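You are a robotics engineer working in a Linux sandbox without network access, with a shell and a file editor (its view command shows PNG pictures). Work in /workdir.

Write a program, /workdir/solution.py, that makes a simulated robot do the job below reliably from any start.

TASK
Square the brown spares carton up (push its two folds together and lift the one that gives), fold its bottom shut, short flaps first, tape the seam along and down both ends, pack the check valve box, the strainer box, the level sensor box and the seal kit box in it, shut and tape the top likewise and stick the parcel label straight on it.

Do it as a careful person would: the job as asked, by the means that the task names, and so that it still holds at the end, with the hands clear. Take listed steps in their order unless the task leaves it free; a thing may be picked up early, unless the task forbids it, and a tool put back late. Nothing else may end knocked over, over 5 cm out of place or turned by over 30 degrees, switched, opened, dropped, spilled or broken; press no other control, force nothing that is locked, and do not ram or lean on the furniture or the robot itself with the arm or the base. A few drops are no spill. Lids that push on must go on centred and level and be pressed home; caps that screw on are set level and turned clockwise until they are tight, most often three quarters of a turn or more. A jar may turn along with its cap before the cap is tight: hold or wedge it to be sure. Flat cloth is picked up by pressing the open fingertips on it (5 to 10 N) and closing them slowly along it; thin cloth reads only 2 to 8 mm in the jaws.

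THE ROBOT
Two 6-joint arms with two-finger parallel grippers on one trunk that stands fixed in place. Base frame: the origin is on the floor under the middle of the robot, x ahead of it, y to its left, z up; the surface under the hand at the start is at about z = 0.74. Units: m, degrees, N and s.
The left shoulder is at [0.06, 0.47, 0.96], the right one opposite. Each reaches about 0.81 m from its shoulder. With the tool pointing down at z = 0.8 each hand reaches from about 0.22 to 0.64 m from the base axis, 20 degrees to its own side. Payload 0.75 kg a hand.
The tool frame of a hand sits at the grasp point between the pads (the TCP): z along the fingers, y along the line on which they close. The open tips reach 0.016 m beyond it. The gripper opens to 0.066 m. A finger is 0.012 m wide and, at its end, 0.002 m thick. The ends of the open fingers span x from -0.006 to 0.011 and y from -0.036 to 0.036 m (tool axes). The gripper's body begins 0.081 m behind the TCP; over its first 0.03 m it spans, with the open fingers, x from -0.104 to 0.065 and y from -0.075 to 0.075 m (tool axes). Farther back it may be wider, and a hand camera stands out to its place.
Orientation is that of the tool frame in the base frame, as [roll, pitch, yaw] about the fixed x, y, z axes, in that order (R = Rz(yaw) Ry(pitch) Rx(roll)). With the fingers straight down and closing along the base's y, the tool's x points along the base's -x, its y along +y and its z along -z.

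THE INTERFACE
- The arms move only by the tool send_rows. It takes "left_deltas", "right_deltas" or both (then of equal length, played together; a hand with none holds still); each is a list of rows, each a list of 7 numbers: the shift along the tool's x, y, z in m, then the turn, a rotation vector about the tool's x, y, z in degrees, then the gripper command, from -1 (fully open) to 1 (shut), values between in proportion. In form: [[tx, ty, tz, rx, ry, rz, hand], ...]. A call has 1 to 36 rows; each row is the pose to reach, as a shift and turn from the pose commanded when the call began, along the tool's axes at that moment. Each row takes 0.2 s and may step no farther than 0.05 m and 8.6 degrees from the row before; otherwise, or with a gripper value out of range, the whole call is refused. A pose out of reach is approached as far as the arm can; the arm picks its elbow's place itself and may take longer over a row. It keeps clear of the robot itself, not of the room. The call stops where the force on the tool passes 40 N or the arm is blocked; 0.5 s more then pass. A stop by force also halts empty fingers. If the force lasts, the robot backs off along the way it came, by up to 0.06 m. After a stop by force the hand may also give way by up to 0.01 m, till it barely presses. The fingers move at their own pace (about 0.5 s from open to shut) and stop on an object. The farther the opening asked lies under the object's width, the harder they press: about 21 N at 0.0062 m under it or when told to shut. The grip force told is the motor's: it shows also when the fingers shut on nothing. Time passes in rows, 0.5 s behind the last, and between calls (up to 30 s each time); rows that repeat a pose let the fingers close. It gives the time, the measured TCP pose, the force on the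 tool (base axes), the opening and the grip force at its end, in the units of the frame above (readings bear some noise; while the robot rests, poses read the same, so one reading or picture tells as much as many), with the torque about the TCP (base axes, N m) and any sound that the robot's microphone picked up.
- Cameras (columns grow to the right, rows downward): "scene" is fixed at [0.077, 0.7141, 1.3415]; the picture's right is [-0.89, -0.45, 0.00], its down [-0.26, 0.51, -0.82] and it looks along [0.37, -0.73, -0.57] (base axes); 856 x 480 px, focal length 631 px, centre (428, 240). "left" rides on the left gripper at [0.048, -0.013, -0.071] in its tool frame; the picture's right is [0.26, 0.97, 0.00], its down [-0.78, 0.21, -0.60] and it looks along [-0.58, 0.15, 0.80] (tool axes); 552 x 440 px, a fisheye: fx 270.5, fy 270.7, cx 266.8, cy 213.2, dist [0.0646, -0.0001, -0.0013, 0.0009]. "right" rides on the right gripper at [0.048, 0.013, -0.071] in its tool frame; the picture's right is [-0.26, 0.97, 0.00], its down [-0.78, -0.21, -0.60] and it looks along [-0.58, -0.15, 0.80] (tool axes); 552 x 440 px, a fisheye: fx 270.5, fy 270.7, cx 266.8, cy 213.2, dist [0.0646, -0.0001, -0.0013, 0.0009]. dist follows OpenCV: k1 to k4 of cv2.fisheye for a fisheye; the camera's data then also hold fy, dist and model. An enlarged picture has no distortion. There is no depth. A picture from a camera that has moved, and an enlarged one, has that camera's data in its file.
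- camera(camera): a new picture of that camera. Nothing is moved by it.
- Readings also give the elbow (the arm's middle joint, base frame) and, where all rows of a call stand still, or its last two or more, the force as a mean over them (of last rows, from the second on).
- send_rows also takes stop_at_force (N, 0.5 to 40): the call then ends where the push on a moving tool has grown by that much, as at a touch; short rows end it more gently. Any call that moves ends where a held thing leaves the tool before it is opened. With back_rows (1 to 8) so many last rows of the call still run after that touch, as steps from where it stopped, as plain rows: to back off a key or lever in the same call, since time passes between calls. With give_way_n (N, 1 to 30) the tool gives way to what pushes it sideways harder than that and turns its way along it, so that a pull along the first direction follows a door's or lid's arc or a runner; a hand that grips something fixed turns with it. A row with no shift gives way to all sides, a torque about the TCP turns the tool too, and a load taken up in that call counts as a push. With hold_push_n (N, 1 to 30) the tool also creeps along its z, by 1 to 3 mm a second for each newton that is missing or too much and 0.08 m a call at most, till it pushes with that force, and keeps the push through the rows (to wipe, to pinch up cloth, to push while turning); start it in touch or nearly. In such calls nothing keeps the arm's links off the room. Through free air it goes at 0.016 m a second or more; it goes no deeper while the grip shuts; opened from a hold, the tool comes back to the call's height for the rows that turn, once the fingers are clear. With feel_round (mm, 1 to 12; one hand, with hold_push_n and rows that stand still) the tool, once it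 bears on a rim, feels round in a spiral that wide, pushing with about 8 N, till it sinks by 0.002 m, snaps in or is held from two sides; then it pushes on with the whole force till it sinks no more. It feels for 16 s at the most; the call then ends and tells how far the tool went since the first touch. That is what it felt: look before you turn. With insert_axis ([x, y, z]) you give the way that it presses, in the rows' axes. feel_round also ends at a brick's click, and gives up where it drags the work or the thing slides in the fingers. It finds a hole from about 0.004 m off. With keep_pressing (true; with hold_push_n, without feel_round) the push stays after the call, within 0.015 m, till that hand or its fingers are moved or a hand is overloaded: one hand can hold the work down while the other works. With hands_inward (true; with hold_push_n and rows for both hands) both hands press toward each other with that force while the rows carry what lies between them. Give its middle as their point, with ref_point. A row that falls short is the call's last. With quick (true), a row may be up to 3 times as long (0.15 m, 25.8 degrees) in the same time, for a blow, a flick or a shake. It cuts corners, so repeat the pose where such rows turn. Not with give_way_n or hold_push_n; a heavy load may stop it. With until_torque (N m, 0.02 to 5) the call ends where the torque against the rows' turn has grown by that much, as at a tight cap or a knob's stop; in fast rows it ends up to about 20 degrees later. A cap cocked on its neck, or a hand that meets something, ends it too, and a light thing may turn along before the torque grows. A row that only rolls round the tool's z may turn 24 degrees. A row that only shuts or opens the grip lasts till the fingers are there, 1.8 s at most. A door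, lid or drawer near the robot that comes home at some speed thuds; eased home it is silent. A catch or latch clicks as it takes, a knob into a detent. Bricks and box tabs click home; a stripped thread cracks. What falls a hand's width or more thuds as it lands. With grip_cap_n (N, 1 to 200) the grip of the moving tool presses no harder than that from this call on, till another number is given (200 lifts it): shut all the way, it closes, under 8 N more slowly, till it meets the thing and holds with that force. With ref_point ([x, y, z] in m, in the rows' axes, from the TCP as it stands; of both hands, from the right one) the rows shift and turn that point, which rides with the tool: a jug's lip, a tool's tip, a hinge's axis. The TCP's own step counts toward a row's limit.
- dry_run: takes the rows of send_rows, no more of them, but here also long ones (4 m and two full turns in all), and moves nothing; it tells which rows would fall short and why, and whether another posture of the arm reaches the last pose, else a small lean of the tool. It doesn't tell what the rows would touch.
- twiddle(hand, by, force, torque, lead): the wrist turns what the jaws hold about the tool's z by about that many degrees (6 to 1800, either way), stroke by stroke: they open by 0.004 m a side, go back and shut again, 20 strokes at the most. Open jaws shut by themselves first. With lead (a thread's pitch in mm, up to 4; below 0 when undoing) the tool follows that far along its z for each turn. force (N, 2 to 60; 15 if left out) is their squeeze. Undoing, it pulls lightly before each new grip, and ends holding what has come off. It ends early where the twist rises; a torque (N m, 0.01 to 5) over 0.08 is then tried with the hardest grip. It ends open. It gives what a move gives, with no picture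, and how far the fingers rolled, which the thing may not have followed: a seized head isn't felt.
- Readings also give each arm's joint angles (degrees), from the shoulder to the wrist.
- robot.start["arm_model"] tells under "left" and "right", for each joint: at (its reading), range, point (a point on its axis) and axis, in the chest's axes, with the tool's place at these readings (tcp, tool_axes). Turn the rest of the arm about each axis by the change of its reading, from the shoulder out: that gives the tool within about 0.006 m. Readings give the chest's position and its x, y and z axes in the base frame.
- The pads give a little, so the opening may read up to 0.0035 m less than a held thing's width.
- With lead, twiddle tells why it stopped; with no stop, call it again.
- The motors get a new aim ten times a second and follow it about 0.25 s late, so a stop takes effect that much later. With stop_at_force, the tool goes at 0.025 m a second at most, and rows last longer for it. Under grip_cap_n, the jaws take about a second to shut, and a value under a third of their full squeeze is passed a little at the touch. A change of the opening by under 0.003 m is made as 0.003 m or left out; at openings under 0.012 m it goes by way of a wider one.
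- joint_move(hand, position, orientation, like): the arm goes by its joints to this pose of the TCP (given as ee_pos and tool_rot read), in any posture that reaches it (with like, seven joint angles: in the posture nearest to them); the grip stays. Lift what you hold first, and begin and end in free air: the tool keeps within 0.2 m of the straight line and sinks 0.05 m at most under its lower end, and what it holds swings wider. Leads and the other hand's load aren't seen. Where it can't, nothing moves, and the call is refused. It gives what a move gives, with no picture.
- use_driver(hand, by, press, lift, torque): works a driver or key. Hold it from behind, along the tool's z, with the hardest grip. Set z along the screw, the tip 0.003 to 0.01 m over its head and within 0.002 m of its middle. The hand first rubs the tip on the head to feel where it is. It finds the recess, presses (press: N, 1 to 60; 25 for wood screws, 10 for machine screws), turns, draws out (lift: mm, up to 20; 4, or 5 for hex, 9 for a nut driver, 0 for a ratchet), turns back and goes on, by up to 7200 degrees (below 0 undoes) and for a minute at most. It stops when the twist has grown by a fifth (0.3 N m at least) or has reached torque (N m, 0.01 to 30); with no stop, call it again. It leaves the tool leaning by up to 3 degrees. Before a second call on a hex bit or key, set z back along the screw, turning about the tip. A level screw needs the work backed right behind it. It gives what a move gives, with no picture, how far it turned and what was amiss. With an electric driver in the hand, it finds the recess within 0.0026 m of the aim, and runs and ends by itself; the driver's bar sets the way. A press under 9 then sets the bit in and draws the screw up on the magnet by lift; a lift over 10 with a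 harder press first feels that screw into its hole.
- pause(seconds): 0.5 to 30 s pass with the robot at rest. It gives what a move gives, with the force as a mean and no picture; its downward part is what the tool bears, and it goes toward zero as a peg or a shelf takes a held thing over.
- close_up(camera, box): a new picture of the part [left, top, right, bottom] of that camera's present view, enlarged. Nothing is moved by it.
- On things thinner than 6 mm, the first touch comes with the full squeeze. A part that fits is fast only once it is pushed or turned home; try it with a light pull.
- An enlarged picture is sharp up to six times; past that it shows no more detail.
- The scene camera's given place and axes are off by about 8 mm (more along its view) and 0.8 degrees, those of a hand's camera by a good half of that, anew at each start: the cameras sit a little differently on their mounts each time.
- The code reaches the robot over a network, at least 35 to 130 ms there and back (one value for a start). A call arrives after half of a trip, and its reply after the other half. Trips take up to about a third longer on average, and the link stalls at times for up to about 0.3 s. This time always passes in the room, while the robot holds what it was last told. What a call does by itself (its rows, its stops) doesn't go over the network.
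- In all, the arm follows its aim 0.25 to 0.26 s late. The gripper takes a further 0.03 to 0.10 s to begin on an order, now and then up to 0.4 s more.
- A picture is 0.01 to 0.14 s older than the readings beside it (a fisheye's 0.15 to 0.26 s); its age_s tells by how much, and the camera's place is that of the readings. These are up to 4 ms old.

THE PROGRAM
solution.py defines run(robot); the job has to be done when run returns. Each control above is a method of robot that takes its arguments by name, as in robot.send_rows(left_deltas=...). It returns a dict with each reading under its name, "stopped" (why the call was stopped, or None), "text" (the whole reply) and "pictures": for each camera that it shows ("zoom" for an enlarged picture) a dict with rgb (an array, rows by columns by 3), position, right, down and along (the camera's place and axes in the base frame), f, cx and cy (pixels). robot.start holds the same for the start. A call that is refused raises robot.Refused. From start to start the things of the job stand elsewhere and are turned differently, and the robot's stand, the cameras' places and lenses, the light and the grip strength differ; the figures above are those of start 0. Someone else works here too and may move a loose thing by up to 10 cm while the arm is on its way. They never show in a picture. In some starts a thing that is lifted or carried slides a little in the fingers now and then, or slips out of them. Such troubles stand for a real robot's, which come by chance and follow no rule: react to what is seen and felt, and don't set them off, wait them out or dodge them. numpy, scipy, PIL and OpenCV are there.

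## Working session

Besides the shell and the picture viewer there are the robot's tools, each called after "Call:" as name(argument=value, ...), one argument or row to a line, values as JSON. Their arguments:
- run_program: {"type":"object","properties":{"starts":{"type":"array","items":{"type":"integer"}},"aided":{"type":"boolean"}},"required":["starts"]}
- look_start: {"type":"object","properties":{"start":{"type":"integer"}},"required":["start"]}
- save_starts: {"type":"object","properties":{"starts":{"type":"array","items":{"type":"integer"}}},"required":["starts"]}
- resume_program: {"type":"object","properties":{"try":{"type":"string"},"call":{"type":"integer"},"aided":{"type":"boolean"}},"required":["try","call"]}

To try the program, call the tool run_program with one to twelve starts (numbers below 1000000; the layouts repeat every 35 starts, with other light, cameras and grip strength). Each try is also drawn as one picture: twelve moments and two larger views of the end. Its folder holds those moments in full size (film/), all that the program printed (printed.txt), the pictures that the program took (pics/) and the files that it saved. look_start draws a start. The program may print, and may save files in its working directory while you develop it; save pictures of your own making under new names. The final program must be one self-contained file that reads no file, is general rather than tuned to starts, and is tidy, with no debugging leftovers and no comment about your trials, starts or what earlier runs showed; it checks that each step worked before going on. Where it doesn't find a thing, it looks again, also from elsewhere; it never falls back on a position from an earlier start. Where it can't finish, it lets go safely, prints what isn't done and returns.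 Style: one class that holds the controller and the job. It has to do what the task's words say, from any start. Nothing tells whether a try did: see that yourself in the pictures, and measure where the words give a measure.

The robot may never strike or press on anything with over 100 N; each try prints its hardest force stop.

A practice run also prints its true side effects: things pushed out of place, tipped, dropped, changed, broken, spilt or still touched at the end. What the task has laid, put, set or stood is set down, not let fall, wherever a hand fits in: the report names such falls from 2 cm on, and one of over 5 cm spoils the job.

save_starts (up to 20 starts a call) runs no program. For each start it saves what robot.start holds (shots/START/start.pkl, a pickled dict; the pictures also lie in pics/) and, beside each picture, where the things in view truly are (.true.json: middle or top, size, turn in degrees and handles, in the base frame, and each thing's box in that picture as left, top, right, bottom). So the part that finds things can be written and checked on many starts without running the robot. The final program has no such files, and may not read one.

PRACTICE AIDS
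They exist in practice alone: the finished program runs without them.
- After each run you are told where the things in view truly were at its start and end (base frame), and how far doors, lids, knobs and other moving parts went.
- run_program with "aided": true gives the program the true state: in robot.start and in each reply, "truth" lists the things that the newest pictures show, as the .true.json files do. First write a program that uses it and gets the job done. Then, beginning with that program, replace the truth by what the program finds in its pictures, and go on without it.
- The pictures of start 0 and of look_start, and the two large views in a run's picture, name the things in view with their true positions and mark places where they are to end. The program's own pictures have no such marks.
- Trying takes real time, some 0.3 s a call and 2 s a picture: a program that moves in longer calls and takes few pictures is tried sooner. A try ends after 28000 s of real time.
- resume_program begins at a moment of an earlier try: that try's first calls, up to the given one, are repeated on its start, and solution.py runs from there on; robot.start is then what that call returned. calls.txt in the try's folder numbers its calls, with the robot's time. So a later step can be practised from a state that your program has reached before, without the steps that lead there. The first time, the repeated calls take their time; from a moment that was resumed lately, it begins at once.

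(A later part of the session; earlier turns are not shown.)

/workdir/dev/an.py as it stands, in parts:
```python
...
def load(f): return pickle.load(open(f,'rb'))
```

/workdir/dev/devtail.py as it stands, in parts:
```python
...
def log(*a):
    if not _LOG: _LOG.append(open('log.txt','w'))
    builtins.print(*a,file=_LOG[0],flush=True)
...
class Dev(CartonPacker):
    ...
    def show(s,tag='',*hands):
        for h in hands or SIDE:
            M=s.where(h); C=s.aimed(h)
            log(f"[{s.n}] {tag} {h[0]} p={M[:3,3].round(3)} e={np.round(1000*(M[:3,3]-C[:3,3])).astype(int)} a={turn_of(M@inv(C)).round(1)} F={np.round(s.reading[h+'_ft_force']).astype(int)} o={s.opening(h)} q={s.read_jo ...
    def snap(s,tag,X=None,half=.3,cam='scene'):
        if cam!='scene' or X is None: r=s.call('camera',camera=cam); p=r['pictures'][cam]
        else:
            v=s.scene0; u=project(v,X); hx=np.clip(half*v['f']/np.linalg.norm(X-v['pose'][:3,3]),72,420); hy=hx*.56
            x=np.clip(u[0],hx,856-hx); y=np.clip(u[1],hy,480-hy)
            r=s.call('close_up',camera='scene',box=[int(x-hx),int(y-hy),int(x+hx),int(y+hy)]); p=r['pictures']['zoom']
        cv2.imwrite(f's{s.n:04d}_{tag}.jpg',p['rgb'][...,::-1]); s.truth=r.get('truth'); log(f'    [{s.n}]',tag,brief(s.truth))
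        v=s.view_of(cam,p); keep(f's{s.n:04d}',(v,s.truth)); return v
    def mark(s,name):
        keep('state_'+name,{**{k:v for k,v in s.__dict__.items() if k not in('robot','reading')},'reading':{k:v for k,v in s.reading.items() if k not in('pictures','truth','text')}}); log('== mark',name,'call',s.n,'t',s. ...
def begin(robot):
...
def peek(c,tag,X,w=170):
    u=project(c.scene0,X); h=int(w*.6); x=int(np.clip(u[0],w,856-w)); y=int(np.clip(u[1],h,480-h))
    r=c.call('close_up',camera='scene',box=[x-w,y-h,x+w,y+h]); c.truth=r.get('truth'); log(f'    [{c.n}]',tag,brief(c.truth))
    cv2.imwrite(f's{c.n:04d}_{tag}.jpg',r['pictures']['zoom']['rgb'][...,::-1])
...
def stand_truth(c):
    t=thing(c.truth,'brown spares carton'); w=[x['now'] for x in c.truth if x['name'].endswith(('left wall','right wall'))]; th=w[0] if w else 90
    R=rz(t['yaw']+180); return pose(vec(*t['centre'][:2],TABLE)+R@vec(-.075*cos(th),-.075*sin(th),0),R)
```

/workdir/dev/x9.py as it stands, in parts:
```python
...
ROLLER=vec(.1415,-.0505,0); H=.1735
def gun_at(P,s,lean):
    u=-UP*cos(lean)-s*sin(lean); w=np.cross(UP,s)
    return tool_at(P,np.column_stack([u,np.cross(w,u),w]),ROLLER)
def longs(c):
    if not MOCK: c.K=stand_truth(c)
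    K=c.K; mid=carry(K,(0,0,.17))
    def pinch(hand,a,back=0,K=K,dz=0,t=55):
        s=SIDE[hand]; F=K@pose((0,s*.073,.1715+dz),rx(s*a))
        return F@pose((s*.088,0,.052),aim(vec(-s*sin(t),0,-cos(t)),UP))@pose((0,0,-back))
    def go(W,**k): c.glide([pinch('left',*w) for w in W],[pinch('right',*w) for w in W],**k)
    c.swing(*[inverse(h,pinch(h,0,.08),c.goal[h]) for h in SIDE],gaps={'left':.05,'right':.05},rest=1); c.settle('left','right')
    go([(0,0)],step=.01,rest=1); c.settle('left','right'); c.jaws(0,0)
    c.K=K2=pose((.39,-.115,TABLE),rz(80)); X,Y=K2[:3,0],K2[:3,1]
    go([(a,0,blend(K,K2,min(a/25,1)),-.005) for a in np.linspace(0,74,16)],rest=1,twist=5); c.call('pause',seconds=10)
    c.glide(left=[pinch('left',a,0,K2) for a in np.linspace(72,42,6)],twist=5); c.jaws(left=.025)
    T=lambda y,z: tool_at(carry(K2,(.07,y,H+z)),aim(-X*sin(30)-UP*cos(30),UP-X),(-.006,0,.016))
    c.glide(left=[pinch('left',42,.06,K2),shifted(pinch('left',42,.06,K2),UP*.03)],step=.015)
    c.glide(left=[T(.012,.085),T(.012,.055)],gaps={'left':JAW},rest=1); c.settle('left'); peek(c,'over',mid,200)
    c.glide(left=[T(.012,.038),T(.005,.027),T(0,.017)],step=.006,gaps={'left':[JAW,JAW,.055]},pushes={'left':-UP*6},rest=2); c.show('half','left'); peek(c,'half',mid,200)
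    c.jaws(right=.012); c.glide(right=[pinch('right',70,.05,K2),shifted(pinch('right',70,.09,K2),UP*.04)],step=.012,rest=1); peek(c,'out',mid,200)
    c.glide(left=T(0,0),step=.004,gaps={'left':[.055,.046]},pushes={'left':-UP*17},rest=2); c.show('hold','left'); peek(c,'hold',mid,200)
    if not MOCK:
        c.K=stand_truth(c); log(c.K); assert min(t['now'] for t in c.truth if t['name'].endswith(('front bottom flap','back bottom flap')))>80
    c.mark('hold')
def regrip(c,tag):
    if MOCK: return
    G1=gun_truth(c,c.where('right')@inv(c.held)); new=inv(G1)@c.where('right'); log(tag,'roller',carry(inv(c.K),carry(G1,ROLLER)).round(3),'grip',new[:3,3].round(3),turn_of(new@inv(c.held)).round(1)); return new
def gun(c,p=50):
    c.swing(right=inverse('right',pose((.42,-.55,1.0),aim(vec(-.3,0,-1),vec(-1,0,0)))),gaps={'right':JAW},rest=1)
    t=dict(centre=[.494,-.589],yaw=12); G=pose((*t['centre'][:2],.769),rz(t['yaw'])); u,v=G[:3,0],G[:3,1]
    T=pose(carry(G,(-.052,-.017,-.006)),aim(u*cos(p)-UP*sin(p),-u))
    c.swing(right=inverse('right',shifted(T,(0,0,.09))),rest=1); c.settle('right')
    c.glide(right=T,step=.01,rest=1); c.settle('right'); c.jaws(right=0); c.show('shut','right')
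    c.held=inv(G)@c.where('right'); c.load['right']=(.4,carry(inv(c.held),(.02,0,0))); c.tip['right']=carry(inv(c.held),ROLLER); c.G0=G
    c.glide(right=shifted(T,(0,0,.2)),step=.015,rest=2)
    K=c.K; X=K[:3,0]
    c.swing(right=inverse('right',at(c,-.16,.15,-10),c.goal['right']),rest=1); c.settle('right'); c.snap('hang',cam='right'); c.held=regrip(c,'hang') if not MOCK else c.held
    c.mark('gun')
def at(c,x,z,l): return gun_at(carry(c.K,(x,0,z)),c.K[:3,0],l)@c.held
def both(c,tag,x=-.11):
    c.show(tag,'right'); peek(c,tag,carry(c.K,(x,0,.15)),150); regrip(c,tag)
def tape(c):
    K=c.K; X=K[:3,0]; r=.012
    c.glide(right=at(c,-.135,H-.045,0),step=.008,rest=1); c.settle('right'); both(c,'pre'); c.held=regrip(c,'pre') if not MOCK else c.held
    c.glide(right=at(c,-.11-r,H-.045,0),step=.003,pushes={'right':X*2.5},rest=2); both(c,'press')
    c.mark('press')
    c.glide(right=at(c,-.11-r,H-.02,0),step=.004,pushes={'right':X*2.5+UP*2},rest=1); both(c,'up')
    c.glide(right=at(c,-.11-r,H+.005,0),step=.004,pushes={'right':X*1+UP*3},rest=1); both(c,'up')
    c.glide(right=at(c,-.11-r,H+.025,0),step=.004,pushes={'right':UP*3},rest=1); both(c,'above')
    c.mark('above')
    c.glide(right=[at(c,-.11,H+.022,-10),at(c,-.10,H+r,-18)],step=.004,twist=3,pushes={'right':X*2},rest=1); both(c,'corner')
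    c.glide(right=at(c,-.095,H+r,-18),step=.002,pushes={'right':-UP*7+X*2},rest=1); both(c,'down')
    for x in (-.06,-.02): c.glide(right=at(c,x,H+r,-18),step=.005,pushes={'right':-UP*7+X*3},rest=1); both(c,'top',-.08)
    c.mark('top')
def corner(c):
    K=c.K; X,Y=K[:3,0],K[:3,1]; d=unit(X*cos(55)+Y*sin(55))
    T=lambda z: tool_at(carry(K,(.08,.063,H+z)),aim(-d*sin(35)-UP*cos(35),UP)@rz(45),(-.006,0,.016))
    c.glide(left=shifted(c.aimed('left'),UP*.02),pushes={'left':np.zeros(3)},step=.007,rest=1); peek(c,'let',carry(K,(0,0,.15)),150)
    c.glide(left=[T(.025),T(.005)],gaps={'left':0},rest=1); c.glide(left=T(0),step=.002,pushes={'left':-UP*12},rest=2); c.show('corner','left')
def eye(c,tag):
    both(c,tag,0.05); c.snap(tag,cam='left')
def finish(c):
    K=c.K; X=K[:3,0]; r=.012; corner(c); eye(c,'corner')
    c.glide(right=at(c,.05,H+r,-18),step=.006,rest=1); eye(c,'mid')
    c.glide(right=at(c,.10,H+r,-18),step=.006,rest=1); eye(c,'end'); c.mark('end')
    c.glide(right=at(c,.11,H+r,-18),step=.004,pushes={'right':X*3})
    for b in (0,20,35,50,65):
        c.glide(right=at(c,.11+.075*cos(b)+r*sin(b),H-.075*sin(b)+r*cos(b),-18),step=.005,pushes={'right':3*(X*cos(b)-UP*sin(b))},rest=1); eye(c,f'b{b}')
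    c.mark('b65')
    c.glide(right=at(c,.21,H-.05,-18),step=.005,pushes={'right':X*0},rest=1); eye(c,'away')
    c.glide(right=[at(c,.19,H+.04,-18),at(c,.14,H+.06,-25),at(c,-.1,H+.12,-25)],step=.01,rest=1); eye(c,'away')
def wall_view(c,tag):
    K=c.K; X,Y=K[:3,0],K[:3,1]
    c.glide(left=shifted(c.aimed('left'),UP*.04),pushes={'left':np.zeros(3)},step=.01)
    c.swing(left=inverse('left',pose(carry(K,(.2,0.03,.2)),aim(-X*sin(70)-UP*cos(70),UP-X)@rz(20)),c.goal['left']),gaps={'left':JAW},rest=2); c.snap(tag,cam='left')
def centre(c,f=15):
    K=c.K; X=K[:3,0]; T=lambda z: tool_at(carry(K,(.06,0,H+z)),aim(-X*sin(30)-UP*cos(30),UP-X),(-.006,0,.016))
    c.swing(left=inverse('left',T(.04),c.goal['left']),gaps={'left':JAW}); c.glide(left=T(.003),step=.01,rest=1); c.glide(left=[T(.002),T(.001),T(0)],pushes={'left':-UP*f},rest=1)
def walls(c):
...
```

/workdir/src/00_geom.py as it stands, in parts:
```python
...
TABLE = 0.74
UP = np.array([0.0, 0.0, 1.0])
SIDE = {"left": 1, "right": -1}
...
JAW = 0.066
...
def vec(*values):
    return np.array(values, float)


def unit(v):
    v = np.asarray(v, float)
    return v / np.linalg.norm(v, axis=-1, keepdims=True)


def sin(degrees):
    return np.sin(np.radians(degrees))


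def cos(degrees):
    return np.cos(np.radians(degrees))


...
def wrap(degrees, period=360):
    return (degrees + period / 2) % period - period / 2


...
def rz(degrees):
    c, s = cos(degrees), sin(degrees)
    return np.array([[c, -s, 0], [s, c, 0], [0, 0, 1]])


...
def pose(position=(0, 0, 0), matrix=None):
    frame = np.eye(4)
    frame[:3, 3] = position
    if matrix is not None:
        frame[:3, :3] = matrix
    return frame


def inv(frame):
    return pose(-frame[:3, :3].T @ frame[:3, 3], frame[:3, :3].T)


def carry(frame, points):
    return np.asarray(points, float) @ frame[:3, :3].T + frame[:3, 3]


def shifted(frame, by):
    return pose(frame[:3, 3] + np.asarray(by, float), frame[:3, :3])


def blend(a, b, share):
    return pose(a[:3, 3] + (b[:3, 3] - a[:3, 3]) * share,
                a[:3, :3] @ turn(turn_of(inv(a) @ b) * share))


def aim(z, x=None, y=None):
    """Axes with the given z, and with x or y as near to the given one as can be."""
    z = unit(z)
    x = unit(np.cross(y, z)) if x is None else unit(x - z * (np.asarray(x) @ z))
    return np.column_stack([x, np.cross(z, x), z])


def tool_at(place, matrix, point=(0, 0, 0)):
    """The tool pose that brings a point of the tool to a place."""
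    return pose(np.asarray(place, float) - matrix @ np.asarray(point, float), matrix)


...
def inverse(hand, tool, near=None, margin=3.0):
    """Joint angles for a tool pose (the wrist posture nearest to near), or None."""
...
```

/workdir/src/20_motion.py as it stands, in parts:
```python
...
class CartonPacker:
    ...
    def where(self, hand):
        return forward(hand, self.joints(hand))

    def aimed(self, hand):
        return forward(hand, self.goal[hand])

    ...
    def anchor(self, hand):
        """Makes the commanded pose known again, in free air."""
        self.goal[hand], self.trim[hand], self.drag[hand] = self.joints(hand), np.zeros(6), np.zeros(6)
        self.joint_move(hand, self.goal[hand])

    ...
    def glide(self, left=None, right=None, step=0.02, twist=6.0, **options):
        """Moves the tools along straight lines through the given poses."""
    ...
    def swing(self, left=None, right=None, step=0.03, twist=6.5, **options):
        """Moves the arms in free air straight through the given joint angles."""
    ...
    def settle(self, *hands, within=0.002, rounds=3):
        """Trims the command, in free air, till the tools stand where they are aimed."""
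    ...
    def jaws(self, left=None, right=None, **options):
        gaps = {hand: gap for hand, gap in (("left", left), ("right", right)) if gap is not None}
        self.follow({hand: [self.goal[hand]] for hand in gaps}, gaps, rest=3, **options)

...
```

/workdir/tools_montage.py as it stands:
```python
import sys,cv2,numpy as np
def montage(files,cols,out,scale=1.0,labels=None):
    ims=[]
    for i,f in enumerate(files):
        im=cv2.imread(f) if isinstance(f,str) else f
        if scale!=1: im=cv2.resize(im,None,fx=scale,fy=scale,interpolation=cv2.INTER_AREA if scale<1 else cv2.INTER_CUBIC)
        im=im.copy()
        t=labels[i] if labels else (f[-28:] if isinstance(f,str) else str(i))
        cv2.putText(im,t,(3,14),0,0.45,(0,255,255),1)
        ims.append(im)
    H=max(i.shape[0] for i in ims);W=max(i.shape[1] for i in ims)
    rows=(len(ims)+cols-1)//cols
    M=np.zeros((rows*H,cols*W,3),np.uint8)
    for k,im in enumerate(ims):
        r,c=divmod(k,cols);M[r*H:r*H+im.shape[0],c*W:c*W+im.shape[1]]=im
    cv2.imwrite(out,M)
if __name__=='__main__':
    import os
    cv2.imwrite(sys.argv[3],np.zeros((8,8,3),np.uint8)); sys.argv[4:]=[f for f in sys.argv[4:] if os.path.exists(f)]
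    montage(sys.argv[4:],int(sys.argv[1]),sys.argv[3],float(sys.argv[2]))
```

```bash
cd /workdir; python3 - <<'E'
s=open('dev/x9.py').read()
head=s[:s.index('def longs(c)')]; mid=s[s.index('def regrip'):s.index('def gun(c')]
open('dev/x10.py','w').write(head+mid+'''
def at(c,x,z,l): return gun_at(carry(c.K,(x,0,z)),c.K[:3,0],l)@c.held
def both(c,tag,x=-.11):
    c.show(tag,'right'); peek(c,tag,carry(c.K,(x,0,.15)),150); regrip(c,tag)
def near(c,hand,T,sign=1):
    q=inverse(hand,T,None,-999)
    return q if q[4]*sign>0 and abs(q[5])<172 and abs(q[3])<172 else vec(*q[:3],wrap(q[3]+180),-q[4],wrap(q[5]+180))
def put(c):
    T=c.G0@c.held; c.anchor('right')
    c.swing(right=near(c,'right',shifted(T,UP*.15)),rest=1); c.glide(right=shifted(T,UP*.02),rest=1); c.settle('right'); c.glide(right=T,step=.005,rest=1); c.load['right']=None; c.tip['right']=np.zeros(3)
    c.jaws(right=JAW); c.glide(right=shifted(T,UP*.12))
def yaw(c):
    K=c.K; K2=pose((.40,-.14,TABLE),rz(120))
    c.glide(left=shifted(c.aimed('left'),UP*.05),pushes={'left':np.zeros(3)},step=.01)
    def tip(hand,K,x,z):
        s=SIDE[hand]; return K@tool_at((s*x,0,z),aim(vec(-s*sin(35),0,-cos(35)),-UP),(0,0,.016))
    c.swing(*[near(c,h,tip(h,K,.15,.23)) for h in SIDE],gaps={'left':JAW,'right':JAW})
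    def go(W,**k): c.glide([tip('left',*w) for w in W],[tip('right',*w) for w in W],**k)
    go([(K,.13,.13),(K,.112,.13)],step=.01,rest=1); go([(blend(K,K2,f),.112,.13) for f in np.linspace(0,1,12)],rest=1); go([(K2,.14,.13),(K2,.15,.24)],step=.01,rest=1)
    peek(c,'yaw',carry(K2,(0,0,.15)),200); c.K=K2 if MOCK else stand_truth(c); log(c.K)
def hold(c,f=15):
    K=c.K; X=K[:3,0]; T=lambda z: tool_at(carry(K,(.07,0,H+z)),aim(-X*sin(35)-UP*cos(35),-UP),(.006,0,.016))
    c.swing(left=near(c,'left',T(.04)),gaps={'left':.046}); c.glide(left=T(.003),step=.01,rest=1); c.glide(left=[T(.002),T(.001),T(0)],pushes={'left':-UP*f},rest=1)
def corner(c):
    K=c.K; X,Y=K[:3,0],K[:3,1]; d=unit(X*cos(50)-Y*sin(50))
    T=lambda z: tool_at(carry(K,(.07,-.063,H+z)),aim(-d*sin(45)-UP*cos(45),-UP),(.006,0,.016))
    c.glide(left=shifted(c.aimed('left'),UP*.02),pushes={'left':np.zeros(3)},step=.007)
    c.glide(left=[T(.025),T(.005)],gaps={'left':0},rest=1); c.glide(left=[T(.002),T(.001),T(0)],pushes={'left':-UP*12},rest=1); c.show('corner','left')
def gun(c,p=50):
    G=c.G0; u=G[:3,0]; T=pose(carry(G,(-.052,-.017,-.004)),aim(u*cos(p)-UP*sin(p),u))
    c.swing(right=near(c,'right',shifted(T,(0,0,.12))),gaps={'right':JAW},rest=1); c.settle('right'); c.snap('g',cam='right')
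    c.glide(right=T,step=.01,rest=1); c.settle('right'); c.jaws(right=0); c.show('shut','right'); c.snap('shut',cam='right')
    c.held=inv(G)@c.where('right'); c.load['right']=(.45,carry(inv(c.held),(.02,0,0))); c.tip['right']=carry(inv(c.held),ROLLER)
    c.glide(right=shifted(T,(0,0,.22)),step=.015,rest=2); c.snap('lift',cam='right')
    c.swing(right=near(c,'right',at(c,-.19,.18,-45)),rest=1); c.settle('right'); c.snap('hang',cam='right'); peek(c,'hang',carry(c.K,(-.2,0,.2)),200); c.held=regrip(c,'hang') if not MOCK else c.held
    c.mark('gun')
def tape(c):
    K=c.K; X=K[:3,0]; r=.012; E=.113; c.sounds=[]
    for l in (-35,-45,-55,-65):
        c.glide(right=at(c,-E-r-.012,H-.05,l),step=.008,pushes={'right':0*X},rest=1); c.settle('right'); peek(c,'pre',carry(c.K,(-.15,0,.2)),200); c.held=regrip(c,'pre') if not MOCK else c.held
        c.glide(right=at(c,-E-r,H-.05,l),step=.003,pushes={'right':X*4},rest=2); c.glide(right=at(c,-E-r,H-.04,l),step=.003,rest=1); both(c,f'press{l}')
        if c.sounds: break
    c.mark('press')
    c.glide(right=at(c,-E-r,H,l),step=.004,pushes={'right':X*3+UP*2},rest=1); both(c,'up')
    c.glide(right=[at(c,-E-r*cos(a),H+r*sin(a),l+(-20-l)*a/90) for a in range(0,91,15)],pushes={'right':-UP*4+X*2},rest=1); both(c,'corner')
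    c.glide(right=at(c,-.04,H+r,-15),step=.006,rest=1); both(c,'top',-.08); corner(c)
    c.glide(right=at(c,E,H+r,35),step=.006,twist=3,rest=1); both(c,'end',.05); c.snap('end',cam='right'); c.mark('end')
    c.glide(right=[at(c,E+r*sin(a),H+r*cos(a),35+a/90*15) for a in range(0,91,15)],pushes={'right':-UP*2-X*3},rest=1); both(c,'over',.05)
    c.glide(right=at(c,E+r,H-.055,50),step=.004,rest=1); both(c,'down',.05); c.snap('down',cam='right'); c.mark('down')
    for l in (40,30,20):
        d=max(r,.0112*sin(l)*-1+.0265*cos(l))
        c.glide(right=at(c,E+d,H-.055-(50-l)*.0003,l),twist=3,rest=2); both(c,f'cut{l}',.05)
    c.glide(right=[at(c,E+.05,H-.05,25),at(c,E+.05,H+.02,20)],step=.008,pushes={'right':0*X},rest=1); c.snap('off',cam='right'); both(c,'off',0)
def run(robot):
    c=begin(robot); put(c); yaw(c); hold(c); gun(c); tape(c)
''')
E
./mk dev/x10.py 032_start14 taped; timeout 100 python3 dev/mock.py 14; grep "q=" tmp/mock/log.txt | sed -E 's/ e=.*q=/ /'
```

```text
resume call 143
14 ok t=138
[167] shut r p=[ 0.446 -0.616  0.764] [-34  29 128 105  30  35]
[182] press-35 r p=[ 0.533 -0.355  1.023] [ -5   9 104  70  56 -57]
[188] press-45 r p=[ 0.543 -0.373  1.   ] [ -9  16 102  76  63 -59]
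[193] press-55 r p=[ 0.552 -0.387  0.97 ] [-12  24 100  80  70 -60]
[198] press-65 r p=[ 0.558 -0.398  0.938] [-15  32  97  84  76 -60]
[200] up r p=[ 0.559 -0.4    0.983] [-15  27  95  83  78 -54]
[202] corner r p=[ 0.504 -0.316  1.098] [  6  -4 102  46  48 -37]
[204] top r p=[ 0.46  -0.241  1.106] [ 23  -9 105  27  37 -16]
[208] corner l p=[ 0.421 -0.037  0.913] [ 42  48  52  45  70 -79]
[210] end r p=[0.302 0.038 1.103] [ 81  29  58 -59  82  38]
[213] over r p=[0.287 0.077 1.069] [ 85  47  36 -68  93  27]
[215] down r p=[0.287 0.077 1.011] [ 85  47  48 -68  89  37]
[218] cut40 r p=[0.302 0.049 1.046] [ 82  35  61 -63  81  45]
[220] cut30 r p=[0.315 0.025 1.055] [ 79  26  71 -59  73  51]
[222] cut20 r p=[ 0.329 -0.     1.058] [ 75  18  81 -56  64  57]
[225] off r p=[0.308 0.026 1.152] [ 78  22  58 -50  77  43]
```

Call:
resume_program(
  try="032_start14",
  call=143,
  aided=true,
)

```text
start 14: the program crashed; ended at 375 s after 61 calls; force stops 0; side effects: pk carton back bottom is still touched; pk gun is still touched; picture: runs/033_start14/film.png
truly, at the start (base frame, m): brown spares carton middle [0.417, -0.181, 0.742], turned -88.0 degrees; check valve box middle [0.47, 0.027, 0.757], turned -165.0 degrees; brown spares carton inside top [0.375, -0.183, 0.818], turned -88.0 degrees; strainer box middle [0.405, 0.126, 0.76], turned 55.0 degrees; level sensor box middle [0.302, 0.059, 0.755], turned 96.0 degrees; seal kit box middle [0.488, 0.253, 0.754], turned 151.0 degrees; parcel label middle [0.577, 0.062, 0.815], turned -93.0 degrees; brown spares carton left bottom flap middle [0.333, -0.149, 0.748], turned to 0.0 degrees (shut 90.0, open 0.0); brown spares carton left wall middle [0.415, -0.146, 0.748], turned to 2.0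 degrees (shut 90.0, open 0.0); brown spares carton front bottom flap middle [0.33, -0.185, 0.742], turned to 0.0 degrees (shut 90.0, open 0.0); brown spares carton left top flap middle [0.498, -0.143, 0.748], turned to 0.0 degrees (shut 90.0, open 0.0); brown spares carton front top flap middle [0.503, -0.178, 0.742], turned to 0.0 degrees (shut 90.0, open 0.0); brown spares carton back bottom flap middle [0.336, -0.334, 0.751], turned to 0.0 degrees (shut 90.0, open 0.0); brown spares carton back wall middle [0.422, -0.331, 0.751], turned to 178.0 degrees (shut 90.0, open 0.0); brown spares carton back top flap middle [0.508, -0.328, 0.751], turned to 0.0 degrees (shut 90.0, open 0.0); label feeder middle [0.603, 0.061, 0.777], turned -93.0 degrees
truly, at the end (base frame, m): brown spares carton middle [0.347, -0.167, 0.864], turned -59.0 degrees; brown spares carton inside top [0.413, -0.127, 0.906], turned -59.0 degrees; strainer box middle [0.405, 0.127, 0.76], turned 55.0 degrees; level sensor box middle [0.302, 0.059, 0.755], turned 96.0 degrees; seal kit box middle [0.488, 0.253, 0.754], turned 151.0 degrees; parcel label middle [0.577, 0.062, 0.815], turned -93.0 degrees; brown spares carton left bottom flap middle [0.375, -0.067, 0.908], turned to 90.0 degrees (shut 90.0, open 0.0); brown spares carton back bottom flap middle [0.449, -0.112, 0.912], turned to 90.3 degrees (shut 90.0, open 0.0); blue tape gun middle [0.474, -0.233, 1.04], turned 127.0 degrees; brown spares carton left wall middle [0.357, -0.034, 0.864], turned to 87.8 degrees (shut 90.0, open 0.0); brown spares carton back wall middle [0.482, -0.092, 0.864], turned to 92.2 degrees (shut 90.0, open 0.0); brown spares carton front bottom flap middle [0.38, -0.147, 0.912], turned to 90.3 degrees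 (shut 90.0, open 0.0); brown spares carton right bottom flap middle [0.454, -0.192, 0.908], turned to 90.0 degrees (shut 90.0, open 0.0); brown spares carton right wall middle [0.473, -0.225, 0.864], turned to 87.8 degrees (shut 90.0, open 0.0); brown spares carton front top flap middle [0.348, -0.166, 0.778], turned to 1.2 degrees (shut 90.0, open 0.0); brown spares carton right top flap middle [0.472, -0.225, 0.782], turned to -0.0 degrees (shut 90.0, open 0.0)
truly, parts that move: brown spares carton left bottom flap turns from 90 (shut) to 0 (open) degrees: 0 at the start, 0 to 90 on the way, 90 at the end; brown spares carton left wall turns from 90 (shut) to 0 (open) degrees: 2 at the start, 2 to 87.8 on the way, 87.8 at the end; brown spares carton front bottom flap turns from 90 (shut) to 0 (open) degrees: 0 at the start, 0 to 90.3 on the way, 90.3 at the end; brown spares carton left top flap turns from 90 (shut) to 0 (open) degrees: 0 at the start, 0 to 0 on the way, 0 at the end; brown spares carton front top flap turns from 90 (shut) to 0 (open) degrees: 0 at the start, 0 to 1.4 on the way, 1.2 at the end; brown spares carton back bottom flap turns from 90 (shut) to 0 (open) degrees: 0 at the start, 0 to 90.3 on the way, 90.3 at the end; brown spares carton back wall turns from 90 (shut) to 0 (open) degrees: 178 at the start, 92.2 to 178 on the way, 92.2 at the end; brown spares carton back top flap turns from 90 (shut) to 0 (open) degrees: 0 at the start, 0 to 0.1 on the way, 0 at the end
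Traceback (most recent call last):
  File "solution.py", line 552, in run
    c=begin(robot); put(c); yaw(c); hold(c); gun(c); tape(c)
                                                     ~~~~^^^
  File "solution.py", line 544, in tape
    c.glide(right=at(c,E,H+r,35),step=.006,twist=3,rest=1); both(c,'end',.05); c.snap('end',cam='right'); c.mark('end')
    ~~~~~~~^^^^^^^^^^^^^^^^^^^^^^^^^^^^^^^^^^^^^^^^^^^^^^^
  File "solution.py", line 356, in glide
    raise Trouble(f"the {hand} hand cannot reach {way[leg + 1][:3, 3].round(3)}")
<run_path>.Trouble: the right hand cannot reach [0.324 0.037 1.113]
```

```bash
cd /workdir; ./lg2 033_start14; cd runs/033_start14; python3 ../../tools_montage.py 4 0.45 ../../tmp/m.png *_shut.jpg *_lift.jpg *_hang.jpg *_press*.jpg *_up.jpg *_corner.jpg *_top.jpg
```

```text
[[-0.515 -0.8572 0. 0.4157]
 [ 0.8572 -0.515 0. -0.1329]
 [ 0. 0. 1. 0.74 ]
 [ 0. 0. 0. 1. ]]
[164] shut r p=[ 0.447 -0.618 0.765] e=[ 0 -2 0] a=[-0.2 -0.2 -0. ] F=[-4 2 6] o=0.0217
hang roller [-0.186 -0.041 0.186] [ 0.6 -13.6 0.2]
== mark gun call 170 t 330.6 wall 71
pre roller [-0.139 -0. 0.12 ] [ 0.2 0.1 -0.5]
[177] press-35 r p=[ 0.562 -0.353 1.011] e=[0 6 0] a=[ 0.1 -0.6 0.6] F=[ 2 -3 -13] o=0.0221
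press-35 roller [-0.123 -0.003 0.13 ] [-0.9 0.1 -1.3]
pre roller [-0.139 0.001 0.119] [-0.3 0.2 -1.7]
[183] press-45 r p=[ 0.574 -0.375 0.981] e=[ 0 4 -4] a=[ 0.1 -0. 0.9] F=[ 4 -2 -12] o=0.0223
press-45 roller [-0.124 0. 0.125] [-0.1 0. -1.9]
pre roller [-0.141 0.001 0.117] [ 1.2 -0.2 -2.5]
[189] press-55 r p=[ 0.582 -0.391 0.944] e=[-1 4 -8] a=[ 0.1 -0.3 0.7] F=[ 3 -3 -14] o=0.0231
press-55 roller [-0.124 0.002 0.119] [-0.1 0.3 -1.9]
pre roller [-0.136 0.001 0.116] [-0.4 0. -2. ]
SOUND 194 rip
[194] press-65 r p=[ 0.591 -0.403 0.912] e=[ 1 2 -7] a=[ 0.1 -0.4 0.5] F=[ 10 -6 -14] o=0.0231
press-65 roller [-0.125 0.001 0.125] [-0.2 0.4 -0.6]
== mark press call 195 t 359.4 wall 100
SOUND 196 rip
[196] up r p=[ 0.589 -0.4 0.959] e=[-1 5 0] a=[0.8 0.5 0.7] F=[ 3 -2 -12] o=0.0229
up roller [-0.119 0.003 0.179] [0.1 0.3 0.5]
[198] corner r p=[ 0.537 -0.312 1.088] e=[ 0 5 -9] a=[0.3 1.7 0.6] F=[20 0 0] o=0.0222
corner roller [-0.098 0.005 0.185] [-0.3 0.7 3.3]
[200] top r p=[ 0.49 -0.235 1.097] e=[ -1 6 -10] a=[0. 2. 0.4] F=[18 5 2] o=0.0219
top roller [-0.018 0.004 0.186] [-2.4 0.6 5.1]
[204] corner l p=[ 0.435 -0.033 0.93 ] e=[-1 0 1] a=[-0.6 0.3 0.3] F=[-5 4 13] o=0.0
```

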